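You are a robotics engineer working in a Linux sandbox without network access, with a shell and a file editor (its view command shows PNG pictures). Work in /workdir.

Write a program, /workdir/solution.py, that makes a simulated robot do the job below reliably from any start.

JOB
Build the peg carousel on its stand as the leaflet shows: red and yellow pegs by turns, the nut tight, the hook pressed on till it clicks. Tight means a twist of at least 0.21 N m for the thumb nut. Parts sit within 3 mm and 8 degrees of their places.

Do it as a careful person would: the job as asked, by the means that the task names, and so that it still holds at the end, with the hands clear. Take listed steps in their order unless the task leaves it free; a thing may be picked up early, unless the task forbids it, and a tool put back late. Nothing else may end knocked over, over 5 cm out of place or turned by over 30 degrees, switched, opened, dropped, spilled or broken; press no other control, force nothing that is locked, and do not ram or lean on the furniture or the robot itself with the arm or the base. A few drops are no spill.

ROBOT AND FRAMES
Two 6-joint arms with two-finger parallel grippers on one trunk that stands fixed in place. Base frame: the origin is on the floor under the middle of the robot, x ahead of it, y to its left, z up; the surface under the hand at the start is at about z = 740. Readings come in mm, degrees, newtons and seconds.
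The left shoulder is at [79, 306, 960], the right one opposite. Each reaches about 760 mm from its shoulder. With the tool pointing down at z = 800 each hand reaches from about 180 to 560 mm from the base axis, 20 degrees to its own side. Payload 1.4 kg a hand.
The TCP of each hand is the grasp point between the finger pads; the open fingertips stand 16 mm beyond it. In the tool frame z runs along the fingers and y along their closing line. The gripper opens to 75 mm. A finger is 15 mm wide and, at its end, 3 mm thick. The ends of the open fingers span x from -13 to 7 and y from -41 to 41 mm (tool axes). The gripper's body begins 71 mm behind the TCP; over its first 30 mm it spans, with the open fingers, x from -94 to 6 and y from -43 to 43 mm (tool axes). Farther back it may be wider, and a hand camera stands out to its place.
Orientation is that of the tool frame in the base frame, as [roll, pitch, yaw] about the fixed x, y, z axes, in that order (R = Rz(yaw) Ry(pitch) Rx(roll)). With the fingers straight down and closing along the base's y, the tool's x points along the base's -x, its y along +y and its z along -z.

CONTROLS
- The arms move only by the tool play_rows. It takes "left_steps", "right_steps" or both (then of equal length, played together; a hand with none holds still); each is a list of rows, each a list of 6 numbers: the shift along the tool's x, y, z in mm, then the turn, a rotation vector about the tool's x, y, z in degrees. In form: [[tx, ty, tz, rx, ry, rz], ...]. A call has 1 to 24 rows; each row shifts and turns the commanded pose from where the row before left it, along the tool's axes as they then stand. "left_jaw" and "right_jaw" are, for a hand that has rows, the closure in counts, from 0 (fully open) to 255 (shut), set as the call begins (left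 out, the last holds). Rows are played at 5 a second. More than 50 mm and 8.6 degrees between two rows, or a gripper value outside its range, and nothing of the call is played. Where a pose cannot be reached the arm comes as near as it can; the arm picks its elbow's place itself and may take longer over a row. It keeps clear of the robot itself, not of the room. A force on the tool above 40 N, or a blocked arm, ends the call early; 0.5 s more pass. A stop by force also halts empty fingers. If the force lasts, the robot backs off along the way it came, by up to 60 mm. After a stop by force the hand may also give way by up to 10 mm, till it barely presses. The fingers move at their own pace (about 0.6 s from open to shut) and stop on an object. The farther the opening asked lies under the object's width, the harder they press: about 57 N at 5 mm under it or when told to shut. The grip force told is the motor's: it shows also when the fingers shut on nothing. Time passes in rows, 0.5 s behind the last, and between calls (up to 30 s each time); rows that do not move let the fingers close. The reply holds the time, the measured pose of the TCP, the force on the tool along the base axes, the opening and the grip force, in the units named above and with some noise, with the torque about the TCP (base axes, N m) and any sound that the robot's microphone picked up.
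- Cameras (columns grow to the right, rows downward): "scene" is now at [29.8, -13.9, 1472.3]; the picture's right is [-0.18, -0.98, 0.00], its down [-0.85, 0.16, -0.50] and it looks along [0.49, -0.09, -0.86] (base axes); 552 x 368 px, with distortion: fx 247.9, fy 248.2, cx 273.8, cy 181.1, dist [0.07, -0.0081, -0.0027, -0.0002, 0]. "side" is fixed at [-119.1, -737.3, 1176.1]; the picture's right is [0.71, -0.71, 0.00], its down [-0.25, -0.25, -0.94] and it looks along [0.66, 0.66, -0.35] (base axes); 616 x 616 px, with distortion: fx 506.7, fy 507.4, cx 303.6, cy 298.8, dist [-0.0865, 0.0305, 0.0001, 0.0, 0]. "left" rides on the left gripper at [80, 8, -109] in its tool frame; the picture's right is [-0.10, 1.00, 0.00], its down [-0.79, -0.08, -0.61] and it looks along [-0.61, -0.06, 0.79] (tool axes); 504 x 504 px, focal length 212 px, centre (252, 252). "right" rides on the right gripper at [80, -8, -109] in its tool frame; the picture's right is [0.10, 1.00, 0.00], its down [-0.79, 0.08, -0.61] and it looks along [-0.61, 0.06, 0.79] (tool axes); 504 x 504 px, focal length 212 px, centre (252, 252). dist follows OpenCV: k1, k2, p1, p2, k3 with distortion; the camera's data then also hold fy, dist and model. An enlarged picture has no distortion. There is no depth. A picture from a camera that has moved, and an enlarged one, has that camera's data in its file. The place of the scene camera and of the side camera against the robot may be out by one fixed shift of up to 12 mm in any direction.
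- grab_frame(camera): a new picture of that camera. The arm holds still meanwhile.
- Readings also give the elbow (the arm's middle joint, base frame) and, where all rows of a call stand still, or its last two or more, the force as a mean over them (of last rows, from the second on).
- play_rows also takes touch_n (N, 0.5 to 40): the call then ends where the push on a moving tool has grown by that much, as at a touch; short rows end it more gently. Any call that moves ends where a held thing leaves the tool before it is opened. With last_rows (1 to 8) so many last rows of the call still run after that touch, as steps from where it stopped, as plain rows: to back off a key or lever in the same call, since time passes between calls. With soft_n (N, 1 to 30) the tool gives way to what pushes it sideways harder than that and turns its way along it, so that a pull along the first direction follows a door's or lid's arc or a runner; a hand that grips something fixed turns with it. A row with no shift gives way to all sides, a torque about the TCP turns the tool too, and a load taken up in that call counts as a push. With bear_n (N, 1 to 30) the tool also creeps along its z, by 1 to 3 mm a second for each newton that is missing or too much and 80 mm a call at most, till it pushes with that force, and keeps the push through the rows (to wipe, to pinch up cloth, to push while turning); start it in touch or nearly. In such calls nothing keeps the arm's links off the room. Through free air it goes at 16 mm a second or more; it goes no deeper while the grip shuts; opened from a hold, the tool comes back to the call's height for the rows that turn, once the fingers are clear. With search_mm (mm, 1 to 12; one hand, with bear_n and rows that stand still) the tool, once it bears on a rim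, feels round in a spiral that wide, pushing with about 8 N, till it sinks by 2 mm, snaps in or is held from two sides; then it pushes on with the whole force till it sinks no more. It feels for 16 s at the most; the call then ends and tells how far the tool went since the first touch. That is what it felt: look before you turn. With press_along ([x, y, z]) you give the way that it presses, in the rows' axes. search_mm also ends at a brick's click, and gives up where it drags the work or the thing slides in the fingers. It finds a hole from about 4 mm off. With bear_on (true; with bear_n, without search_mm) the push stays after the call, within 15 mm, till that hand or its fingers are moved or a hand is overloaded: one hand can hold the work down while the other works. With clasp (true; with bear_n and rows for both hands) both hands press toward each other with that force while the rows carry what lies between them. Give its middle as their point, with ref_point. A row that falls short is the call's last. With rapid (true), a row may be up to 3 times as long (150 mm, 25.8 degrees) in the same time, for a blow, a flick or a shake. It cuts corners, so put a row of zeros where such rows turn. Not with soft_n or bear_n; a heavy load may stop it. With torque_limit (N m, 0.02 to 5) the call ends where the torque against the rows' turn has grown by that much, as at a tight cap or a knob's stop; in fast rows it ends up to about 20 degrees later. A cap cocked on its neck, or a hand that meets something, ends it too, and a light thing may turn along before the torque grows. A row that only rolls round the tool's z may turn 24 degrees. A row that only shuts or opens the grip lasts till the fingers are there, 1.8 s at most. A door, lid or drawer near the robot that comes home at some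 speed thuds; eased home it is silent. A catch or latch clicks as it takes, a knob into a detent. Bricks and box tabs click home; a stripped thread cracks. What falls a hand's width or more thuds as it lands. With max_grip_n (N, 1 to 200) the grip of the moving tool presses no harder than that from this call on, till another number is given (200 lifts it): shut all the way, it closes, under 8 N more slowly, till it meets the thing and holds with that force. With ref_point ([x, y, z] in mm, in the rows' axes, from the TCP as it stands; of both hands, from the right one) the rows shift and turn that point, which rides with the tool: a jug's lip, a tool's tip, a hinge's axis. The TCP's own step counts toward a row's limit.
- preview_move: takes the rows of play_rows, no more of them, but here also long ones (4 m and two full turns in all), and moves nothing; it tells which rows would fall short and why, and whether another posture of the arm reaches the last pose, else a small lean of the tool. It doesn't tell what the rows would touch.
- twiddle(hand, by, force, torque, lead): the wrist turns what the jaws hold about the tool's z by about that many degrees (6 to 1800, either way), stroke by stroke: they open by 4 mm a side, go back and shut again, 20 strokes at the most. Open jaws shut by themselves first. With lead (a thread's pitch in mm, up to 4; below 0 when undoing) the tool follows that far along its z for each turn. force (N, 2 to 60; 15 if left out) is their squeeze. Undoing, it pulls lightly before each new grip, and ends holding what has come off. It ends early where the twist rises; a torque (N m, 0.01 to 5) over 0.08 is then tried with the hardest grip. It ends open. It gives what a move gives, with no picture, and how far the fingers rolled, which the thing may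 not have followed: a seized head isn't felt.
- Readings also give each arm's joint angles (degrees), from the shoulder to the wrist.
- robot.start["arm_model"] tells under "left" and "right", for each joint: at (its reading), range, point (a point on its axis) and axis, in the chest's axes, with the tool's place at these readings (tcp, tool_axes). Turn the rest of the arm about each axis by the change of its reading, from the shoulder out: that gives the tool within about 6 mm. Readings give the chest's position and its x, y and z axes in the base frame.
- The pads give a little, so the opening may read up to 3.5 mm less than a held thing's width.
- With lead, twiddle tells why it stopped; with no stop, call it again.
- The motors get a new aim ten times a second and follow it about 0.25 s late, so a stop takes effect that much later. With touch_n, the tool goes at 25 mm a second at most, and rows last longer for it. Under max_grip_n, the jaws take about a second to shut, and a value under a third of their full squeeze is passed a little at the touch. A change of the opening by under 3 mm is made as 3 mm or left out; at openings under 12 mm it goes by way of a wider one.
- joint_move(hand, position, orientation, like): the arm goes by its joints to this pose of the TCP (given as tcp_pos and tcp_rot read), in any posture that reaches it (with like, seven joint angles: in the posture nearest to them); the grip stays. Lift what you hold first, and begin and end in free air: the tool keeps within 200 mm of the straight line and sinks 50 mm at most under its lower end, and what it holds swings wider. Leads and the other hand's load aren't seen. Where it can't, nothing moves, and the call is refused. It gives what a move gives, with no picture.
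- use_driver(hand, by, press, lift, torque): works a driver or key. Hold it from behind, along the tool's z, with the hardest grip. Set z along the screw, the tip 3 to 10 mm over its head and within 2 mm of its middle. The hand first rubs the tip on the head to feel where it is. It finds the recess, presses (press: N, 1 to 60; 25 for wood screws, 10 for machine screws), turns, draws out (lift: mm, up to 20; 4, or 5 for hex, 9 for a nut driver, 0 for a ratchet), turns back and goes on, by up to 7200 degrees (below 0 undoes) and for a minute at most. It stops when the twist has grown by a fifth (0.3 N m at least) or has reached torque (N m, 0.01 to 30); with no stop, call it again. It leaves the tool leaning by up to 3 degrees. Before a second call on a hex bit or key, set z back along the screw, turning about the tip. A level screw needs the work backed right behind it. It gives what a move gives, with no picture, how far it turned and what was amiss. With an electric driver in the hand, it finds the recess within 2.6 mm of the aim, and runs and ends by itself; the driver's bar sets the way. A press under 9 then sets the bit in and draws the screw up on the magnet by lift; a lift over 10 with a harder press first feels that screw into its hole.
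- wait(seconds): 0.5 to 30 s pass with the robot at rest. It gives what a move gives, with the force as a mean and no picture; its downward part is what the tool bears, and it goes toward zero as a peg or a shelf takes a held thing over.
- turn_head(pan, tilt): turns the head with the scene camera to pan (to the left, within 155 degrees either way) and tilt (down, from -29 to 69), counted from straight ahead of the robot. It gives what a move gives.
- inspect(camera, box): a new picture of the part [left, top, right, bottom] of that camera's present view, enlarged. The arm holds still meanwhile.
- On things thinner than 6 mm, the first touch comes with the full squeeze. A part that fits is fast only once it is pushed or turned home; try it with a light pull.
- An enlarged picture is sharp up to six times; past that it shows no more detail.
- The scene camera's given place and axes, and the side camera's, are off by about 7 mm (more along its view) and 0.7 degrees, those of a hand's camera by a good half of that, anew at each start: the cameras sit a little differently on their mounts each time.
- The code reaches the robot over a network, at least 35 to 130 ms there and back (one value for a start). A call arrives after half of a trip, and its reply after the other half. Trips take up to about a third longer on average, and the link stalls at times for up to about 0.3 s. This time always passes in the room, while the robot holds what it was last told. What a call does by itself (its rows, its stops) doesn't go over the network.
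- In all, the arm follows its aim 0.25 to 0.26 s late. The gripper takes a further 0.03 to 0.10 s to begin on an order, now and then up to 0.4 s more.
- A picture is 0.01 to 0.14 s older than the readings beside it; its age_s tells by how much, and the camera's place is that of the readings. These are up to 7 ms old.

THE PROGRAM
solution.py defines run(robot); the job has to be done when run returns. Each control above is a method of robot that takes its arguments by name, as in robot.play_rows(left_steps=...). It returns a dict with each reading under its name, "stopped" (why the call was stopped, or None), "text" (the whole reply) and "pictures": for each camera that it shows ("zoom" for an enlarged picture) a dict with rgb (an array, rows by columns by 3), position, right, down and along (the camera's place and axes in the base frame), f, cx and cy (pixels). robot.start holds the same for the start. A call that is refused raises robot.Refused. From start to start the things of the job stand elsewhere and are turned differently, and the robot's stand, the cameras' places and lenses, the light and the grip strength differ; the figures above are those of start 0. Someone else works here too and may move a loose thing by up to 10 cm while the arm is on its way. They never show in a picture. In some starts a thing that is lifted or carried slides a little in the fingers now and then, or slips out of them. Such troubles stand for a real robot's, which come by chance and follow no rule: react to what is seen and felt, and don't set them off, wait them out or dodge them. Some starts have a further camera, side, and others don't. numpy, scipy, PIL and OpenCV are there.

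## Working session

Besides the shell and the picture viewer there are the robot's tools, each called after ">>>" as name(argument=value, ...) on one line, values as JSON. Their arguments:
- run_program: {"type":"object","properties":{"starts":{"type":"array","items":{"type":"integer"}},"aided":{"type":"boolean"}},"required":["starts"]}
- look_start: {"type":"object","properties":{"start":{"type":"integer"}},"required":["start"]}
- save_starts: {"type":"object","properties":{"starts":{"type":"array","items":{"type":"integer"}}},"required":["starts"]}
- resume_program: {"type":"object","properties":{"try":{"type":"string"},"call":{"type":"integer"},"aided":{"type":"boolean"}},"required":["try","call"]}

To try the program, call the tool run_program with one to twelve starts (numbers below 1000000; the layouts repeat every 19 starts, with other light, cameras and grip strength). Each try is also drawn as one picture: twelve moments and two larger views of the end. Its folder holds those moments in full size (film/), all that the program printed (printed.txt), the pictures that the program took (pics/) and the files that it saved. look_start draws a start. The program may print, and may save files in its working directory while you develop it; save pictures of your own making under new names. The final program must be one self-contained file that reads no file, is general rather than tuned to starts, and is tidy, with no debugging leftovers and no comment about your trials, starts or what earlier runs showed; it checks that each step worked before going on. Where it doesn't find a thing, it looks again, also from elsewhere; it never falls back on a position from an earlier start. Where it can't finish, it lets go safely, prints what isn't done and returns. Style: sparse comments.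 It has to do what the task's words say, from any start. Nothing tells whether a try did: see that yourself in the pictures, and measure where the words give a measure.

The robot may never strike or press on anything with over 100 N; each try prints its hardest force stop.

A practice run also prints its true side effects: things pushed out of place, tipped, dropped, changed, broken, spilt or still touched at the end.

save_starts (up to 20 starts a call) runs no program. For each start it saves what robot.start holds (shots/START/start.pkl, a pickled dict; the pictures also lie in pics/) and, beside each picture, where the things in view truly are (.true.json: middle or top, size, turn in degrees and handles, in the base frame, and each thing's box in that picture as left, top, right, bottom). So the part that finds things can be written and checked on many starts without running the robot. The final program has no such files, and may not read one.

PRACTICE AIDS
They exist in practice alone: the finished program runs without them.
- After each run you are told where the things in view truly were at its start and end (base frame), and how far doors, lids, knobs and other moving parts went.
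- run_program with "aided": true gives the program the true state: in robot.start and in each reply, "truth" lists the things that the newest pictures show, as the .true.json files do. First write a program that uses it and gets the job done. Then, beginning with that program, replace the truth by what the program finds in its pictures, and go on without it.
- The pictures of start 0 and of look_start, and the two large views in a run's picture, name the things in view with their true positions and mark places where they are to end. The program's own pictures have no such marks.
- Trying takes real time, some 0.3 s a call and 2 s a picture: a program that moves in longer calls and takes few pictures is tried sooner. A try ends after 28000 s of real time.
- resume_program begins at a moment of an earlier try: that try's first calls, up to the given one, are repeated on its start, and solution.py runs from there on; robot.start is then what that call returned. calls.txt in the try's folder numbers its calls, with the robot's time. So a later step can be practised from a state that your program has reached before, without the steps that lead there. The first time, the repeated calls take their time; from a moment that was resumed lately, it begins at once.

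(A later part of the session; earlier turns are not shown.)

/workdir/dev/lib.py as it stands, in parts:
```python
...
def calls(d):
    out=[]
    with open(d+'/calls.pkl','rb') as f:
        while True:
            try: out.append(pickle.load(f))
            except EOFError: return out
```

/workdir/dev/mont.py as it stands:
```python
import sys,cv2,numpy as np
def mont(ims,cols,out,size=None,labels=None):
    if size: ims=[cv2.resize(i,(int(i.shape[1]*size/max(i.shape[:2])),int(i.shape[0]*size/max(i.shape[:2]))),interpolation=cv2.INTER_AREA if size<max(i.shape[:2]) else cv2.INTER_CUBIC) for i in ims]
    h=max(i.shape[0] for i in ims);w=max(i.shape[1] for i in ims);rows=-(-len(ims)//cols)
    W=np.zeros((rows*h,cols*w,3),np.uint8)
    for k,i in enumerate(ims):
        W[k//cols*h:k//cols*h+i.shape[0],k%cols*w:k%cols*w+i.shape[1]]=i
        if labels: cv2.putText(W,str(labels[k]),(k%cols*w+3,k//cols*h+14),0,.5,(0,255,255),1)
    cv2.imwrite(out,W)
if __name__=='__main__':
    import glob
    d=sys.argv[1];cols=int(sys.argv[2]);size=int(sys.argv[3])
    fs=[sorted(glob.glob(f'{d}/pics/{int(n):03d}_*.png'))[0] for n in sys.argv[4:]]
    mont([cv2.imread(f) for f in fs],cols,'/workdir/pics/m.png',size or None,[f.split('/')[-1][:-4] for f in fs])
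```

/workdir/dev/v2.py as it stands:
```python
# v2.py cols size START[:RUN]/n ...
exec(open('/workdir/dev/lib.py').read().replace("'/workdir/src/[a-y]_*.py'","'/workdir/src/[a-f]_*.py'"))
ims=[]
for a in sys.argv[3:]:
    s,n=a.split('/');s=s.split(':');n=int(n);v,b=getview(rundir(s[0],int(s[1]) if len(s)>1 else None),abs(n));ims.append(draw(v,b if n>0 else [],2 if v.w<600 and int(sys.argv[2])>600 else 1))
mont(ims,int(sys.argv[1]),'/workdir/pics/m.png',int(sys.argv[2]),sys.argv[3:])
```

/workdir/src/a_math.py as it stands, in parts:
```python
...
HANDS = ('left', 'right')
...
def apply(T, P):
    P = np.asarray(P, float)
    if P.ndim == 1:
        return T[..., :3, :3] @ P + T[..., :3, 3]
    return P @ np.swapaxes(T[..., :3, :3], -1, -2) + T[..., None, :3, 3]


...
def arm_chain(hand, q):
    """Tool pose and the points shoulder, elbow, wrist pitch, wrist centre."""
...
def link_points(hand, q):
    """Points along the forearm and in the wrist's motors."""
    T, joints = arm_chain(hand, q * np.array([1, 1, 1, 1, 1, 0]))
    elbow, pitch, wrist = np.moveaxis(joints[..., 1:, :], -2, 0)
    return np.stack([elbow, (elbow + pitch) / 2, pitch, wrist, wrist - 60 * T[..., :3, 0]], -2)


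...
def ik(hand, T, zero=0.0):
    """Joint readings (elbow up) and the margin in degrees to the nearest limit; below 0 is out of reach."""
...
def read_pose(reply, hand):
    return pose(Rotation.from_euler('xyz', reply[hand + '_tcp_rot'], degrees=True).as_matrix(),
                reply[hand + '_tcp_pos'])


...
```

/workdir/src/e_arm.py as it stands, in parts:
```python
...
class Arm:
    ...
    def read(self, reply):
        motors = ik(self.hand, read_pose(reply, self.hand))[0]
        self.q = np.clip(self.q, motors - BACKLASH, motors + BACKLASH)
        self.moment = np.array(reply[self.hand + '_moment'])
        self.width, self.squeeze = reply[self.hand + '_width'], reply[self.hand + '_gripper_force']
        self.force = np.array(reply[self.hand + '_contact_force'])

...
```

```bash
cd /workdir; export OMP_NUM_THREADS=1; cat dev/lib.py | head -40; cat > /tmp/t.py <<'E'
import sys,glob
exec(open('/workdir/dev/t4.py').read().split("if __name__")[0])
def segs(hand,q):
    T,J=arm_chain(hand,q)
    pts=[J[0],J[1],J[2],J[3],apply(T,[-44,0,-71]),T[:3,3]]
    names=['upper','fore','wrist','palm','fing']
    S={n:np.linspace(a,b,12) for n,a,b in zip(names,pts,pts[1:])}
    S['cam']=apply(T,[[80,0,-109]])
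    S['mot']=link_points(hand,q)[4:]
    return S
for d in sorted(glob.glob('runs/02[2-6]_start*')):
    try: cs=calls(d)
    except Exception as e: continue
    last=None
    for c in cs:
        t=c['r'].get('text','')
        if 'other arm' in t and 'left_tcp_pos' in c['r']:
            r=c['r'];q={h:ik(h,read_pose(r,h))[0] for h in HANDS}
            A,B=segs('left',q['left']),segs('right',q['right'])
            D=sorted((np.linalg.norm(A[a][:,None]-B[b],axis=2).min().round(),a,b) for a in A for b in B)
            if last!=D[0]: print(d[5:],c['n'],[k for k in c['k'] if 'steps' in k],D[:3],q['left'].round(),q['right'].round())
            last=D[0]
E
python3 /tmp/t.py | sed 's/np.float64//g' | cut -c1-230; grep -h "other arm" runs/026_start5/out.txt | head -2 | cut -c1-500
```

```text
import glob,pickle,sys,json,os
for _f in sorted(glob.glob('/workdir/src/[a-y]_*.py')): exec(compile(open(_f).read(),_f,'exec'))
sys.path.insert(0,'/workdir/dev')
from mont import mont
np.set_printoptions(precision=2,suppress=True,linewidth=170)
I4=np.eye(4)
def draw(v,items,up=1,col=(255,0,255),others=()):
    im=cv2.resize(v.rgb[...,::-1].copy(),None,fx=up,fy=up,interpolation=cv2.INTER_CUBIC)
    for sh,T in items:
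        k,_=visible_edges(v,sh,T,list(others)+[b for b in getattr(v,'world',()) if not (b[0] is sh and np.abs(b[1]-T).max()<12)],900)
        for p in v.pixel(apply(T,sh.P[k])): cv2.circle(im,tuple(np.int32(np.round(((p+.5)*up-.5)*16))),10,col,-1,cv2.LINE_AA,4)
    return im
def pics(run):
    L=pickle.load(open(f'/workdir/runs/{run}/log.pkl','rb'));out=[];last=L[0][2]
    for n,(name,k,r) in enumerate(L):
        if 'left_tcp_pos' in r: last=r
        if name in('inspect','grab_frame'): out.append((n,name,k['camera'],list(r['pictures'].values())[0],last))
    return out,L[0][2]
def load(s):
    o=pickle.load(open(sorted(glob.glob(f'/workdir/runs/01[12]_start{s}/out.pkl'))[-1],'rb'));K=find_kit(o['all'],749)
    m=mosaic(o['all'],[t for b,t in o['tiles']]);v=View(m,inv(K)@camera_pose(m));g=white_balance(v)
    H,sup,c=fit_camera(v,[(STAND,I4),(HUB,I4)],[],inv(v.T)[:3,3],[(v.T,spread(8,1))],[10,6,3,2,2])
    return o,K,v,sup
HUBS={0:(560,-100),1:(510,-100),8:(510,-100),2:(560,0),9:(560,0),12:(560,0),16:(560,0),3:(510,0),4:(510,50),6:(510,50),7:(510,50),11:(510,50),5:(460,200),10:(510,-50),18:(510,-50),13:(510,100),14:(560,-50),15:(510,150),17:(410,250)}
NAMES={'carousel arm':'arm','hub cover':'cover','red hanging peg':'red','yellow hanging peg':'yellow','thumb nut':'nut','swivel hook':'hook'}
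def survey(s):
    o,K,v,sup=load(s);sol,cov=find_clutter(v)
    ign=cov|~area_mask(v,WORK_X,WORK_Y,(TABLE_Z,40))
    known=[(STAND,I4),(HUB,I4)];parts=[]
    for kind in ('cover','hook','red','yellow','nut','arm'):
        f=find_parts(v,kind,COUNTS[kind],known,ign);parts+=f;known+=[p.body for p in f]
    return o,K,v,sol,parts
def nominal_mount(hand):
    s = 1 if hand == 'left' else -1
    along = unit([-80, -8 * s, 103.6]);right = unit(np.cross(EZ, along)) * -1
    return pose(np.c_[right, np.cross(along, right), along], [80, 8 * s, -109])
def note(*a,**k): pass
SH=dict(SHAPES,STAND=STAND,HUB=HUB,PALM=PALM,F1=FINGERS[1],F0=FINGERS[-1],CAMERA=CAMERA)
def rundir(s,n=None): return sorted(glob.glob(f'/workdir/runs/{"%03d"%n if n else "*"}_start{s}'))[-1]
def getview(d,n):
026_start15 218 ['right_steps'] [((117.0), 'mot', 'fing'), ((117.0), 'mot', 'palm'), ((128.0), 'fing', 'fing')] [-36.  28. 107.  22. -41. -59.] [ 23.  28. 107.   8. -52. -92.]
026_start17 402 ['right_steps'] [((109.0), 'mot', 'fing'), ((109.0), 'mot', 'palm'), ((126.0), 'fing', 'fing')] [-29.   0. 142.  13. -33. -53.] [ 41.  39.  71.  44. -40. -53.]
026_start3 287 ['right_steps'] [((103.0), 'mot', 'fing'), ((103.0), 'mot', 'palm'), ((127.0), 'cam', 'fing')] [-43.  56.  52.  64. -21. -72.] [  8.  29.  86.  58. -43. -74.]
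026_start4 1216 ['left_steps'] [((102.0), 'mot', 'fing'), ((105.0), 'mot', 'palm'), ((125.0), 'cam', 'fing')] [-48.  50.  63.  67. -43.  91.] [  17.   39.   53.   71.  -44. -108.]
026_start4 1222 ['left_steps'] [((101.0), 'mot', 'fing'), ((103.0), 'mot', 'palm'), ((123.0), 'cam', 'fing')] [-49.  50.  62.  67. -43.  92.] [  17.   39.   53.   71.  -44. -108.]
026_start4 1228 ['left_steps'] [((102.0), 'mot', 'fing'), ((104.0), 'mot', 'palm'), ((125.0), 'cam', 'fing')] [-49.  49.  63.  67. -43.  92.] [  17.   40.   53.   71.  -44. -108.]
026_start4 1231 ['left_steps'] [((103.0), 'mot', 'fing'), ((106.0), 'mot', 'palm'), ((121.0), 'cam', 'fing')] [-49.  51.  62.  68. -43.  92.] [  17.   40.   53.   71.  -44. -108.]
026_start4 1234 ['left_steps'] [((102.0), 'mot', 'fing'), ((104.0), 'mot', 'palm'), ((124.0), 'cam', 'fing')] [-49.  50.  62.  68. -43.  91.] [  17.   39.   53.   71.  -44. -108.]
026_start4 1237 ['left_steps'] [((101.0), 'mot', 'fing'), ((102.0), 'mot', 'palm'), ((125.0), 'cam', 'fing')] [-49.  49.  63.  67. -43.  91.] [  17.   40.   53.   71.  -44. -108.]
026_start5 259 ['right_steps'] [((118.0), 'mot', 'fing'), ((118.0), 'mot', 'palm'), ((143.0), 'fing', 'fing')] [-35.  15. 126.  17. -40. -57.] [ 31.  44.  63.  56. -41. -64.]
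026_start6 290 ['right_steps'] [((92.0), 'mot', 'fing'), ((95.0), 'mot', 'palm'), ((129.0), 'palm', 'fing')] [-44.  49.  68.  62.  -8. 111.] [ 11.  25.  93.  46. -46. -68.]
026_start7 682 ['right_steps'] [((103.0), 'mot', 'fing'), ((103.0), 'mot', 'palm'), ((118.0), 'fing', 'fing')] [-39.  47.  67.  61.  -0. 113.] [ 14.  27.  90.  47. -42. -66.]
259 465s !! play_rows None ['right hand out of reach, approached as far as the arm can: row 15 (row 15: the arm would meet the other arm; short by 10.0 mm and 2.0 degrees)'] 
```

```bash
cd /workdir; awk '$1>=150 && $1<=415' runs/026_start7/out.txt | grep -vE "travel|anchor| look |STATE|shows" | cut -c1-200 | head -70
```

```text
158 282s held arm ['0.75'] [-0.32  0.05 -1.06  0.15  1.9  -0.18] 0.78 1.0 0.72 0.9  [v048] [v049]
158 282s enter ('arm', 330) left 1.0 q2 32 [ 0.87 -0.49] [-0.56  0.19 -1.18] [0.98 0.08 0.04] [-0.15  0.42  2.24  1.07  2.03  0.16] [-8.1  4.7  1.4] 
161 284s held arm ['0.23'] [-0. -0.  0. -0. -0. -0.] 0.09 1.0 0.69 0.3  [v050] [v051]
161 284s down [-8.82  5.07 -8.16  1.28  2.3  -0.04] [10.8 -5.3  1.3] 
165 289s sits ('arm', 330) 0.84 [-0.03  0.12 -0.38 -0.53  0.56 -0.17]  [v052] [v053]
165 289s plan arm [-90. 266.  15.]  left fit 0.6 cpu 1.0 
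172 309s examine arm mean -0.76 sup 0.03 0 [ 1.36  3.15 -1.19 -0.11  0.08 -1.27]  [v055]
172 309s TROUBLE a arm is not where it was 
182 315s hub [ 0.63  0.02  0.    0.   -0.   -0.05] [  0.98   1.   154.  ] 
182 315s survey [('cover', [128.0, -278.0, 7.0], 0), ('hook', [74.0, -141.0, 8.0], 0), ('red', [17.0, -296.0, 32.0], 0), ('red', [-55.0, -320.0, 37.0], 0), ('red', [-54.0, -225.0, 38.0], 0), ('yellow'
182 315s plan arm [-65. 310.  14.]  left fit 0.3 cpu 1.1 
185 335s examine arm mean 0.95 sup 0.94 0 [-4.    0.15 -0.82  0.03  1.63 -0.15]  [v058]
192 343s at 0.9 [ 0.35 -0.09  0.72 -0.06 -0.01  0.07] [ 4.9 -0.5 -1. ] 
193 343s refit arm [  0.85   0.02 225.  ] [ 0.02  0.09  0.79 -0.09  0.51 -0.07]  [v059]
194 345s grip width 11.2 of 12.0 [ 0.06 -0.25 -0.05  0.01 -0.48  0.19] 
196 346s held arm ['0.85'] [ 0.04 -0.01 -0.17 -0.26 -0.09  0.31] 0.85 1.0  [v060]
196 346s plan arm held  left fit 0.2 cpu 0.0 
199 355s watch right 2.8 2.3 [ 0.85  0.31 -0.43] 280.0 [-0.05 -0.77 -0.63] 
204 364s held arm ['0.74'] [0.14 0.   0.9  0.62 0.05 0.03] 0.60 1.0 0.87 1.0  [v063] [v064]
209 370s held arm ['0.70'] [-0.32  0.67 -3.01  1.41 -2.02 -0.12] 0.78 1.0 0.63 1.0  [v065] [v066]
209 370s enter ('arm', 90) left 0.9 q2 67 [ 0.93 -0.38] [-0.67  0.59 -0.87] [3.25 1.94 6.11] [ 3.36  1.6  10.54 -1.55  0.99  0.02] [-4.8  2.  -0.7] 
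212 372s held arm ['0.80'] [ 0.81 -0.52  3.12  0.89  0.13 -0.34] 0.78 1.0 0.83 1.0  [v067] [v068]
216 376s held arm ['0.80'] [-1.18  0.03 -0.57  0.08 -1.12 -0.13] 0.73 1.0 0.87 1.0  [v069] [v070]
216 376s enter ('arm', 90) left 1.0 q2 70 [ 0.92 -0.38] [-0.42 -0.2  -0.04] [-1.2   2.68 -1.59] [-1.04  0.88 -0.01 -0.36  0.88  0.07] [-4.8  0.8  0.1] 
217 378s down [-0.2  -0.24  0.62 -0.15  0.24  0.08] [ 5.6 -1.5  1.7] 
221 381s sits ('arm', 90) 0.80 [-0.86  0.44 -0.38 -0.24  2.25  0.27]  [v071] [v072]
221 381s plan arm [137. 359.   4.]  left fit 1.6 cpu 0.2 
227 398s examine arm mean 0.92 sup 0.89 0 [-0.51  3.29 -0.31 -0.83  0.14 -0.03]  [v074]
232 404s at 1.0 [-0.85 -0.66 -0.45 -0.05  0.24  0.02] [-2.9 -0.9 -1.5] 
233 404s refit arm [  0.83   0.07 212.  ] [ 0.31  0.22  0.87  0.15 -0.03 -0.03]  [v075]
234 406s grip width 11.2 of 12.0 [-1.73 -0.96 -2.28 -0.2   0.37  0.03] 
236 408s held arm ['0.75'] [-0.24 -0.01  0.11  0.3  -0.16 -0.14] 0.75 1.0  [v076]
236 408s plan arm held  left fit 1.0 cpu 0.0 
238 413s watch right 2.2 1.9 [ 0.9  -0.02 -0.44] 280.0 [-0.06 -0.83 -0.56] 
243 421s held arm ['0.83'] [-0.36  0.12  0.9   0.44 -0.   -0.53] 0.72 1.0 0.96 0.8  [v079] [v080]
251 428s held arm ['0.77'] [-2.39  0.23 -2.36  0.28  3.56 -0.19] 0.75 1.0 0.80 0.8  [v081] [v082]
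251 428s enter ('arm', 270) left 0.9 q2 65 [ 0.83 -0.56] [ 0.82 -0.19 -0.99] [0.6  0.4  4.92] [ 0.74  1.48  9.96  4.    0.56 -0.34] [-6.5  3.8  4.4] 
254 430s held arm ['0.75'] [ 2.08  0.01  2.94  0.61  0.12 -0.51] 0.77 1.0 0.72 0.9  [v083] [v084]
259 435s held arm ['0.83'] [-1.03  0.59 -0.64  0.31 -0.08  0.05] 0.84 1.0 0.82 0.4  [v085] [v086]
259 435s enter ('arm', 270) left 0.9 q2 72 [ 0.83 -0.56] [-0.12  0.47  0.6 ] [-1.05  0.64 -1.08] [-0.15  0.03  0.05  0.5   0.56 -0.37] [-5.6  3.6  0.8] 
260 436s down [ 1.37 -1.09  0.1  -0.21 -0.43  0.04] [ 8.1 -3.4 -1.6] 
264 440s sits ('arm', 270) 0.85 [-0.55 -0.21 -0.32  0.2   1.39 -0.57]  [v087] [v088]
264 440s plan arm [ 67. 133.   7.]  left fit 1.0 cpu 0.6 
270 454s examine arm mean 0.82 sup 0.83 0 [ 1.93  0.55 -0.18  0.35 -1.75  0.23]  [v090]
279 464s at 2.5 [-1.26  0.2  -2.03  0.04  0.14  0.02] [ 3.  -1.2  1. ] 
280 464s refit arm [  0.85   0.02 219.  ] [-1.72  0.23  0.08 -0.08  0.28  0.09]  [v091]
281 466s grip width 11.3 of 12.0 [ 0.21 -0.01 -1.65  0.12 -0.13 -0.02] 
283 468s held arm ['0.83'] [-0.39 -0.06 -0.5  -0.12 -0.19  0.11] 0.83 1.0  [v092]
283 468s plan arm held  left fit 0.1 cpu 0.0 
285 472s watch right 2.1 1.8 [ 0.38  0.82 -0.43] 280.0 [ 0.64 -0.44 -0.63] 
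290 480s held arm ['0.78'] [ 0.11  0.01  1.07  0.18 -0.15 -0.12] 0.68 1.0 0.89 1.0  [v095] [v096]
296 486s held arm ['0.87'] [-1.    0.22 -0.28  0.19 -0.42 -0.11] 0.83 1.0 0.91 1.0  [v097] [v098]
296 486s enter ('arm', 150) left 0.8 q2 87 [ 0.87 -0.49] [-0.24  0.18 -0.96] [-1.09  0.65 -0.73] [0.16 0.26 0.07 0.06 0.56 0.01] [-5.1  3.9  2.1] 
297 487s down [ 1.17 -0.1   0.75 -0.31 -0.16  0.08] [ 6.3 -3.6 -0.4] 
301 490s sits ('arm', 150) 0.88 [ 0.2   0.22 -0.49 -0.5  -0.1  -0.17]  [v099] [v100]
301 490s plan arm [ 19. 282.   7.]  left take 5.6 cpu 0.1 
307 504s examine arm mean 0.72 sup 0.54 0 [-3.39 -1.34  1.28 -0.61 -0.24  1.34]  [v102]
310 509s at 0.7 [-0.74  0.33  0.38  0.03  0.56  0.14] [-0.2  0.3  0.8] 
311 509s refit arm [  0.54   0.09 231.  ] [ 0.   -0.4  -0.56  0.18  0.17  0.97]  [v103]
312 511s grip width 7.2 of 16.2 [-0.61 -1.06  1.58 -0.22  0.4  -1.04] 
314 514s TROUBLE the fingers missed a part 
325 520s hub [ 0.19  0.3   0.    0.   -0.   -0.13] [  0.96   0.52 135.  ] 
325 520s survey [('cover', [129.0, -278.0, 7.0], 0), ('hook', [74.0, -141.0, 8.0], 0), ('red', [17.0, -296.0, 32.0], 0), ('red', [-55.0, -320.0, 37.0], 0), ('red', [-54.0, -226.0, 37.0], 0), ('yellow'
325 520s plan arm [ 19. 280.   8.]  left take 5.5 cpu 0.1 
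330 535s examine arm mean 0.58 sup 0.62 0 [-1.61 -1.74  0.49  0.71  0.08  2.05]  [v106]
333 540s at 0.6 [-0.2  -0.63 -0.46  0.36  0.37 -0.17] [10.3 -5.2  2.9] 
334 540s refit arm [  0.51   0.09 238.  ] [ 0.72  0.52  0.23 -0.08 -0.33  0.27]  [v107]
335 542s grip width 0.0 of 16.2 [-2.42 -1.56  0.94  0.33  1.12 -0.52] 
337 546s TROUBLE the fingers missed a part 
348 552s hub [ 0.19  0.34  0.    0.   -0.   -0.06] [  0.97   0.52 135.  ] 
```

```bash
cd /workdir; export OMP_NUM_THREADS=1; python3 dev/v2.py 3 420 7:26/101 7:26/102 7:26/103 7:26/-102 7:26/106 7:26/107 >/dev/null; awk '$1>=340 && $1<=900' runs/026_start7/out.txt | grep -E "plan|examine|grip|TROUB" | cut -c1-130 | head -50
```

```text
348 552s plan arm [ 17. 281.  11.]  left fit 3.2 cpu 0.2 
353 566s examine arm mean 0.82 sup 0.90 1 [ 0.17  1.14 -1.67 -0.28 -0.42 -1.75]  [v110]
359 574s grip width 0.0 of 12.0 [1.05 0.43 1.24 1.58 0.11 0.21] 
361 578s TROUBLE the fingers missed a part 
372 584s plan arm [ 18. 282.   9.]  left fit 5.1 cpu 0.2 
377 598s examine arm mean 0.85 sup 0.92 0 [ 0.08  0.15 -1.44 -0.45 -1.19 -1.62]  [v114]
377 598s replan 2.2 2.1 inf [ 0.  0. 30.] 
377 598s plan arm [ 18. 282.   8.]  left take 6.0 cpu 0.1 
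380 602s examine arm mean 0.68 sup 0.60 0 [-0.74 -2.07  0.65  0.46  0.63  0.7 ]  [v116]
391 615s grip width 0.0 of 16.2 [-2.4  -1.55  3.03 -0.5   0.74 -0.76] 
393 619s TROUBLE the fingers missed a part 
404 625s plan arm [ 15. 279.   8.]  left fit 4.5 cpu 0.8 
408 640s examine arm mean 0.84 sup 0.84 0 [-1.57  1.52 -0.13 -1.18 -0.79  0.69]  [v120]
408 640s replan 2.5 1.6 inf [ 0.  0. 30.] 
408 640s plan arm [ 13. 280.   8.]  left take 6.1 cpu 0.1 
411 644s examine arm mean 0.58 sup 0.39 0 [-0.36 -0.4  -0.43  0.4   1.99 -1.27]  [v122]
411 644s TROUBLE a arm is not where it was 
422 652s plan arm [ 15. 279.   8.]  left stop 4.6 cpu 0.8 
426 667s examine arm mean 0.77 sup 0.70 0 [ 0.11  1.11 -1.12 -2.06  0.62  0.72]  [v125]
426 667s replan 2.2 2.3 inf [ 0.  0. 30.] 
426 667s plan arm [ 15. 280.   7.]  left take 6.7 cpu 0.1 
429 672s examine arm mean 0.61 sup 0.40 0 [-1.86 -0.96  0.98  1.16  0.66 -0.31]  [v127]
429 672s TROUBLE a arm is not where it was 
440 679s plan arm [ 15. 279.   7.]  left take 6.6 cpu 0.1 
444 692s examine arm mean 0.69 sup 0.57 0 [-2.56 -1.12  1.11  0.12  0.1   1.39]  [v130]
451 700s grip width 6.8 of 16.2 [-0.17  1.81  2.02 -0.06  0.77 -1.08] 
453 704s TROUBLE the fingers missed a part 
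464 710s plan arm [ 15. 279.   8.]  left fit 3.5 cpu 0.1 
469 724s examine arm mean 0.79 sup 0.92 0 [ 0.49  3.63  0.36 -1.01  0.63 -2.46]  [v134]
469 724s replan 4.1 2.7 inf [ 0.  0. 30.] 
469 724s plan arm [ 16. 282.   8.]  left stop 5.8 cpu 0.7 
472 728s examine arm mean 0.84 sup 0.82 1 [ 3.13  0.42 -1.   -1.05 -2.32 -0.14]  [v136]
472 728s replan 3.7 2.6 inf [ 0.  0. 30.] 
472 728s plan arm [ 19. 283.   7.]  left take 6.4 cpu 0.1 
475 732s examine arm mean 0.67 sup 0.52 0 [-6.1  -0.07  0.06 -0.54  3.14  0.25]  [v138]
482 740s grip width 21.7 of 16.2 [-1.36  1.61 -1.15 -0.23  0.36  0.  ] 
484 745s TROUBLE the fingers missed a part 
495 751s plan arm [ 16. 282.   8.]  left take 7.1 cpu 0.1 
500 766s examine arm mean 0.50 sup 0.52 0 [-2.14 -1.68  0.7  -1.07  0.28  0.99]  [v142]
507 774s grip width 0.0 of 16.2 [-0.63 -3.13  0.67 -0.99  0.34  0.09] 
509 778s TROUBLE the fingers missed a part 
520 784s plan arm [ 15. 279.   8.]  left fit 4.7 cpu 0.1 
525 798s examine arm mean 0.80 sup 0.92 0 [ 0.73  3.62  0.29 -0.42  0.81 -2.39]  [v146]
525 798s replan 3.9 2.6 inf [ 0.  0. 30.] 
525 798s plan arm [ 16. 282.   8.]  left stop 6.7 cpu 0.5 
528 802s examine arm mean 0.83 sup 0.86 1 [-1.44  0.32 -0.98 -1.   -1.74 -0.01]  [v148]
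528 802s replan 3.1 2.0 inf [ 0.  0. 30.] 
528 802s plan arm [ 14. 283.   7.]  left take 7.4 cpu 0.1 
531 805s examine arm mean 0.67 sup 0.64 0 [ 0.93 -2.22  1.08  0.45  2.04  0.96]  [v150]
542 817s grip width 0.0 of 16.2 [-1.18 -2.5   1.04  0.06  1.05 -0.87] 
```

View /workdir/pics/m.png

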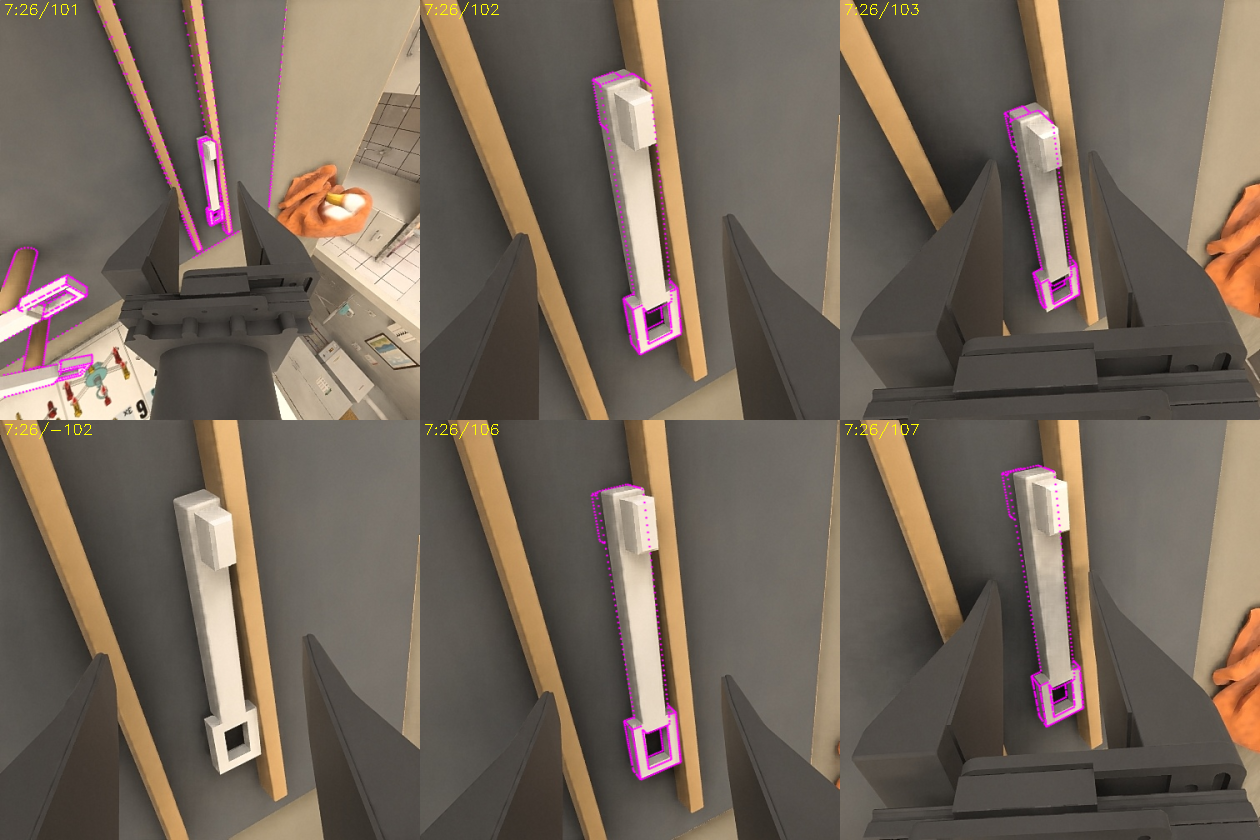

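```bash
cd /workdir; export OMP_NUM_THREADS=1; python3 dev/v2.py 3 420 7:26/110 7:26/111 7:26/114 7:26/120 7:26/134 7:26/136 >/dev/null; sed -n 30,140p src/f_find.py
```

```text
def white_balance(view):
    mat = view.mat_colours()
    if len(mat) > 12:
        grey = np.median(mat, 0)
        view.balance(grey.mean() / grey)
    return view.gains


def blobs(mask, least):
    count, labels, stats, _ = cv2.connectedComponentsWithStats(mask.astype(np.uint8))
    return [(labels == n, stats[n]) for n in np.argsort(-stats[:, 4]) if n and stats[n, 4] >= least]


def disc(radius):
    return cv2.getStructuringElement(cv2.MORPH_ELLIPSE, (2 * int(radius) + 1,) * 2)


def find_kit(picture, top):
    """The kit's pose in the base frame from a wide picture, or None. top is the likely height of the mat."""
    camera = camera_pose(picture)
    view = View(picture, camera)
    grey = view.image[(view.image.min(2) > 60) & (view.image.max(2) < 240)].mean(0)
    view.balance((grey.mean() / grey) ** 0.6)
    places = []
    teal = cv2.morphologyEx(cv2.morphologyEx(view.share(TEAL), cv2.MORPH_CLOSE, disc(2)), cv2.MORPH_OPEN, disc(view.f / 55))
    for mask, _ in blobs(teal > 0.4, 60):
        P = view.on_plane(np.argwhere(mask)[:, ::-1], top + HUB_TOP - 4)
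        if np.hypot(*P.mean(0)[:2]) < 1000:
            places.append((np.abs(P.std(0)[:2] - 23).sum(), P.mean(0)))
    for yaw in sorted(range(-176, 180, 8), key=abs):
        for _, place in sorted(places, key=lambda p: p[0])[:4]:
            view = View(picture, inv(pose(rot(EZ, yaw), [*place[:2], top])) @ camera)
            white_balance(view)
            centre = inv(view.T)[:3, 3]
            _, support, count = fit_camera(view, [(STAND, STILL), (HUB, STILL)], [], centre,
                                           [(view.T, spread(8, [0.7, 0.7, 6]))], [8, 5, 3, 2])
            if support > 0.5 and count > 150:
                kit = camera @ inv(view.T)
                return pose(rot(EZ, np.degrees(np.arctan2(kit[1, 0], kit[0, 0]))), kit[:3, 3])


def mosaic(wide, tiles, f=1000.0):
    """Enlarged pictures joined into one, with the exposure of the wide picture."""
    spans = [(np.array([[0, 0], t['rgb'].shape[1::-1]]) - [t['cx'], t['cy']]) / t['f'] * f for t in tiles]
    low = np.min(spans, (0, 1))
    size = tuple(int(v) for v in np.max(spans, (0, 1)) - low)

    def laid(picture, image):
        s = f / picture['f']
        shift = (0.5 - np.array([picture['cx'], picture['cy']])) * s - low - 0.5
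        return cv2.warpAffine(image, np.c_[np.eye(2) * s, shift], size).astype(np.float32)

    rough = laid(wide, wide['rgb'])
    total, weight = rough * 1e-4, np.full(rough.shape[:2], 1e-4, np.float32)
    for tile in tiles:
        rows, columns = (np.minimum(np.arange(n), np.arange(n)[::-1]) for n in tile['rgb'].shape[:2])
        share = laid(tile, ramp(np.minimum.outer(rows, columns), 1, 26).astype(np.float32))
        image = laid(tile, tile['rgb'])
        a, b = rough[::3, ::3][share[::3, ::3] > 0.5], image[::3, ::3][share[::3, ::3] > 0.5]
        plain = (b.max(1) < 235) & (a.min(1) > 30)
        total += image * np.median(a[plain] / np.maximum(b[plain], 1), 0) * share[..., None]
        weight += share
    return dict(wide, rgb=total / weight[..., None], f=f, cx=-low[0], cy=-low[1])


def outline_on_table(view, mask):
    return view.on_plane(cv2.convexHull(cv2.findNonZero(mask.astype(np.uint8)))[:, 0], TABLE_Z)


def area_mask(view, x, y, z):
    return silhouette(view, Shape([Solid(block(x, y, z), PLAIN)], step=100), STILL) > 0


def find_clutter(view):
    """The leaflet and other large things on the table as rough solids, and the pixels that they cover."""
    px = view.f / np.linalg.norm(view.T[:3, 3])
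    table = area_mask(view, (WORK_X[0] + 15, 450), (-590, 590), (TABLE_Z, TABLE_Z + 1))
    table &= ~area_mask(view, MAT_X, MAT_Y, (TABLE_Z, 0))
    plain = np.median(view.image[table], 0)
    tint = np.linalg.norm(unit(view.image) - unit(plain), axis=2)
    card = cv2.morphologyEx(((view.share(WHITE) > 0.5) & table).astype(np.uint8), cv2.MORPH_CLOSE, disc(3 * px))
    for contour in cv2.findContours(card, cv2.RETR_EXTERNAL, cv2.CHAIN_APPROX_SIMPLE)[0]:
        cv2.drawContours(card, [contour], -1, 1, -1)
    solids, covered = [], np.zeros_like(card)

    def cover(mask):
        cv2.fillConvexPoly(covered, cv2.convexHull(cv2.findNonZero(mask.astype(np.uint8))), 1)

    for mask, _ in blobs(cv2.morphologyEx(card, cv2.MORPH_OPEN, np.ones((int(28 * px),) * 2, np.uint8)), 5000 * px * px):
        P = outline_on_table(view, mask)
        sides = np.roll(P, -1, 0) - P
        n = np.argmax(np.linalg.norm(sides, axis=1) * ((P + sides / 2)[:, 0] < P[:, 0].mean()))
        along = unit(sides[n])
        back = np.cross(along, EZ) * np.sign(along[1])
        reach = (P[np.abs((P - P[n]) @ back) < 25] - P[n]) @ along
        solids.append(Solid([P[n] + along * a + back * b + EZ * z for a in (reach.min() - 4, reach.max() + 4)
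                             for b, z in ((-5, 0), (150, 0), (150, 270), (55, 270))], PLAIN))
        cover(mask)
    other = ((tint > 0.13) & (view.share(TEAL) < 0.1) & table & (covered == 0)).astype(np.uint8)
    other = cv2.morphologyEx(cv2.morphologyEx(other, cv2.MORPH_CLOSE, disc(3 * px)), cv2.MORPH_OPEN, disc(16 * px))
    for mask, _ in blobs(other, 3000 * px * px):
        P = outline_on_table(view, mask)
        solids.append(Solid(np.r_[P, P.mean(0) + 0.85 * (P - P.mean(0)) + 110 * EZ], PLAIN))
        cover(mask)
    return solids, cv2.dilate(covered, disc(3 * px)) > 0


class Part:
    """A part: its pose (None while it is held), other poses that it may have, and its place on the carousel."""
```

View /workdir/pics/m.png

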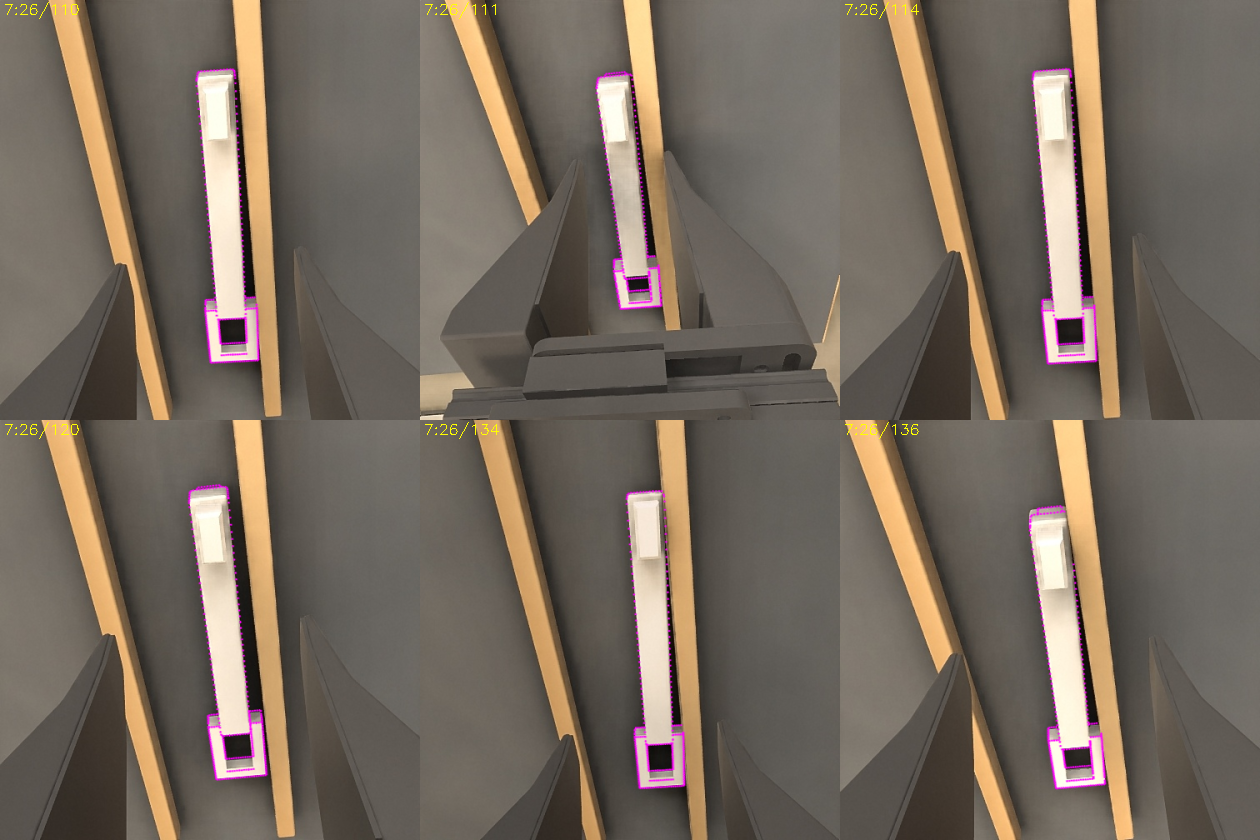

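```bash
cd /workdir; sed -n 140,300p src/f_find.py
```

```text
    def __init__(self, kind, T):
        self.kind, self.shape, self.T, self.lay = kind, SHAPES[kind], T, T
        self.place, self.fast, self.moves, self.passed = None, False, 0, False
        self.rivals, self.spots = [], np.zeros((0, 4, 4))

    @property
    def body(self):
        return self.shape, self.T

    @property
    def centre(self):
        return apply(self.T, self.shape.centre)


def evidence(view, colour, ignored):
    """Per pixel: 1 for this colour, -1 for background, near 0 for what may hide a part."""
    share = view.share(colour)
    hiding = np.max([view.share(c) for c in (WOOD, TEAL, RED, YELLOW, WHITE) if c != colour], 0)
    return np.where(ignored, -0.15, share - (1 - share) * (1 - 0.85 * hiding)).astype(np.float32)


def window(view, centre, radius):
    """Corner and size of the part of the view that shows a ball, and the pixels to a millimetre there."""
    C = apply(inv(view.T), centre)
    px = view.f / max(C[2], 30)
    half = radius * px * np.linalg.norm(C) / max(C[2], 30)
    low = np.clip(view.project(C) - half, 0, [view.w - 2, view.h - 2]).astype(int)
    high = np.clip(view.project(C) + half, low + 2, [view.w, view.h]).astype(int)
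    return low, high - low, px


def covered(view, weight, shape, T):
    """The evidence under a part's outline in square millimetres, and its mean."""
    low, size, px = window(view, apply(T, shape.centre), shape.radius + 2)
    mask = silhouette(view, shape, T, low, tuple(size[::-1])) > 0
    values = weight[low[1]:low[1] + size[1], low[0]:low[0] + size[0]][mask]
    return values.sum() / px ** 2, values.mean() if len(values) else -1.0


def guesses(view, kind, weight, pixel, level=0.0, slopes=(-11, 0, 9)):
    """Poses that rest at a level near a pixel and whose outlines cover the most evidence, the best first."""
    shape, spot, found = SHAPES[kind], view.on_plane(pixel, level + 10), []
    low, size, px = window(view, spot, 2 * shape.radius + 15)
    scale = min(1.0, 0.6 / px)
    patch = cv2.resize(weight[low[1]:low[1] + size[1], low[0]:low[0] + size[0]], None, fx=scale, fy=scale,
                       interpolation=cv2.INTER_AREA)
    rests = RESTS[kind]
    if kind == 'arm':
        rests = [(resting(kind, rot(EY, slope) @ T[:3, :3]), period) for T, period in rests for slope in slopes]
    for way, (rest, period) in enumerate(rests):
        height = apply(rest, shape.centre)[2] + level
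        middle = view.on_plane(pixel, height)
        for yaw in range(0, period, 5 if kind == 'arm' else 10):
            T = pose(rot(EZ, yaw), [*middle[:2], level]) @ rest
            mask = silhouette(view, shape, T, low, patch.shape, scale)
            x, y, w, h = cv2.boundingRect(mask)
            if w:
                _, best, _, at = cv2.minMaxLoc(cv2.matchTemplate(patch, mask[y:y + h, x:x + w].astype(np.float32), cv2.TM_CCORR))
                moved = view.on_plane(view.pixel(middle) + (np.array(at) - [x, y]) / scale, height)
                found.append((best, way, yaw, shifted(T, moved - middle)))
    found.sort(key=lambda f: -f[0])
    kept = []
    for f in found:
        if f[0] > 0.6 * found[0][0] and all(f[1] != g[1] or abs(wrap(f[2] - g[2])) > 20 for g in kept):
            kept.append(f)
    return [f[3] for f in kept[:10]]


def floor_height(P):
    on_mat = (P[..., 0] > MAT_X[0]) & (P[..., 0] < MAT_X[1]) & (np.abs(P[..., 1]) < MAT_Y[1])
    return np.where(on_mat, 0.0, TABLE_Z)


def to_rest(shape, T, ray, supports):
    """Slide a part along the line of sight until it lies on something. Returns the pose and whether it does."""
    steps = np.arange(-24, 25, 0.5)
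    P = apply(T, shape.P[::3]) + steps[:, None, None] * ray
    room = (P[..., 2] - floor_height(P)).min(1)
    for other, X in supports:
        if np.linalg.norm(apply(X, other.centre) - apply(T, shape.centre)) < other.radius + shape.radius + 24:
            Q = apply(inv(X), P)
            for s in other.solids:
                near = ((Q > s.low - 1) & (Q < s.high + 1)).all(-1)
                depth = np.full(near.shape, 9.0)
                depth[near] = s.depth(Q[near]) + 7 * other.halo
                room = np.minimum(room, depth.min(1))
    n = np.flatnonzero(room >= min(room.max() - 0.2, -0.4))[-1]
    return shifted(T, steps[n] * ray), n < len(steps) - 1


def nearest_twin(kind, T, like):
    """Of the poses that look the same as T, the one nearest to another."""
    twins = {'arm': [0], 'hook': [0], 'red': [0, 180], 'yellow': [0, 180]}.get(kind, np.arange(360))
    twins = T @ pose(rot(EZ, np.array(twins, float)))
    return twins[np.einsum('nij,ij->n', twins[:, :3, :3], like[:3, :3]).argmax()]


def judged(view, kind, weight, start, others, likely=1.0, settle=True):
    """Fit a lying part from a starting pose. Returns its worth, the mean evidence, the edge support and the pose."""
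    shape = SHAPES[kind]
    reaches = np.clip(np.array([5, 3, 2]) * window(view, apply(start, shape.centre), 1)[2], 2.5, 24)
    T = fit_body([view], shape, start, [(start, spread([8, 8, 1], [3, 3, 10]))], reaches[:2], others)[0]
    if settle:
        T, borne = to_rest(shape, T, unit(apply(T, shape.centre) - view.T[:3, 3]), others)
        likely *= (0.8 if T[2, 2] < -0.5 else 1.0) * (1.0 if borne else 0.5)
    T, _, support = fit_body([view], shape, T, [(T, spread([8, 8, 2.5], 6))], reaches[1:], others)
    area, mean = covered(view, weight, shape, T)
    return max(area, 0) * (0.5 + support[:2].sum()) * likely, mean, support[0], T


def find_parts(view, kind, count, known, ignored, hints=()):
    """Up to count more parts of a kind, besides the known bodies, outside the ignored pixels."""
    shape, colour, found = SHAPES[kind], COLOURS[kind], []
    px = view.f / np.linalg.norm(view.T[:3, 3])
    ignored = ignored.copy()

    def explain(other, T):
        ignored[cv2.dilate(silhouette(view, other, T), disc(1.5 * px + 0.5)) > 0] = True

    for other, T in known:
        if (other.colour == colour).any():
            explain(other, T)
    tried = np.zeros_like(ignored)
    for _ in range(count + 6):
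        weight = evidence(view, colour, ignored)
        solid = cv2.morphologyEx(((weight > 0.7) & ~tried).astype(np.uint8), cv2.MORPH_OPEN, disc(1.5 * px))
        spots = blobs(solid, 25 * px * px)
        if not spots or len(found) >= count:
            break
        mask, others = spots[0][0], list(known) + [p.body for p in found]
        pixel = np.argwhere(mask).mean(0)[::-1]
        starts = guesses(view, kind, weight, pixel)
        if np.hypot(*view.on_plane(pixel, HUB_TOP + 15)[:2]) < 150:
            starts += guesses(view, kind, weight, pixel, HUB_TOP + 6)[:5]
        fits = [judged(view, kind, weight, T, others) for T in starts]
        fits += [judged(view, kind, weight, T, others, 1.05, False) for T in hints
                 if np.linalg.norm(view.pixel(apply(T, shape.centre)) - pixel) < shape.radius * px]
        if kind == 'arm' and max((f[2] for f in fits), default=0) < 0.7:
            fits += [judged(view, kind, weight, T, others, 0.9) for T in guesses(view, kind, weight, pixel, 0, (-45, -28, 24, 42))]
        fits.sort(key=lambda f: -f[0])
        if fits and fits[0][1] > 0.25 and fits[0][2] > (0.65 if kind == 'nut' else 0.5):
            part = Part(kind, fits[0][3])
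            part.seen = fits[0][1:3]  #DBG
            for worth, _, _, T in fits:
                if worth > 0.78 * fits[0][0] and all(np.dot(gap(nearest_twin(kind, T, X), X), [1, 0.4]) > 7 for X in [part.T] + part.rivals):
                    part.rivals.append(T)
            found.append(part)
            explain(*part.body)
        else:
            tried |= mask
    return found
```

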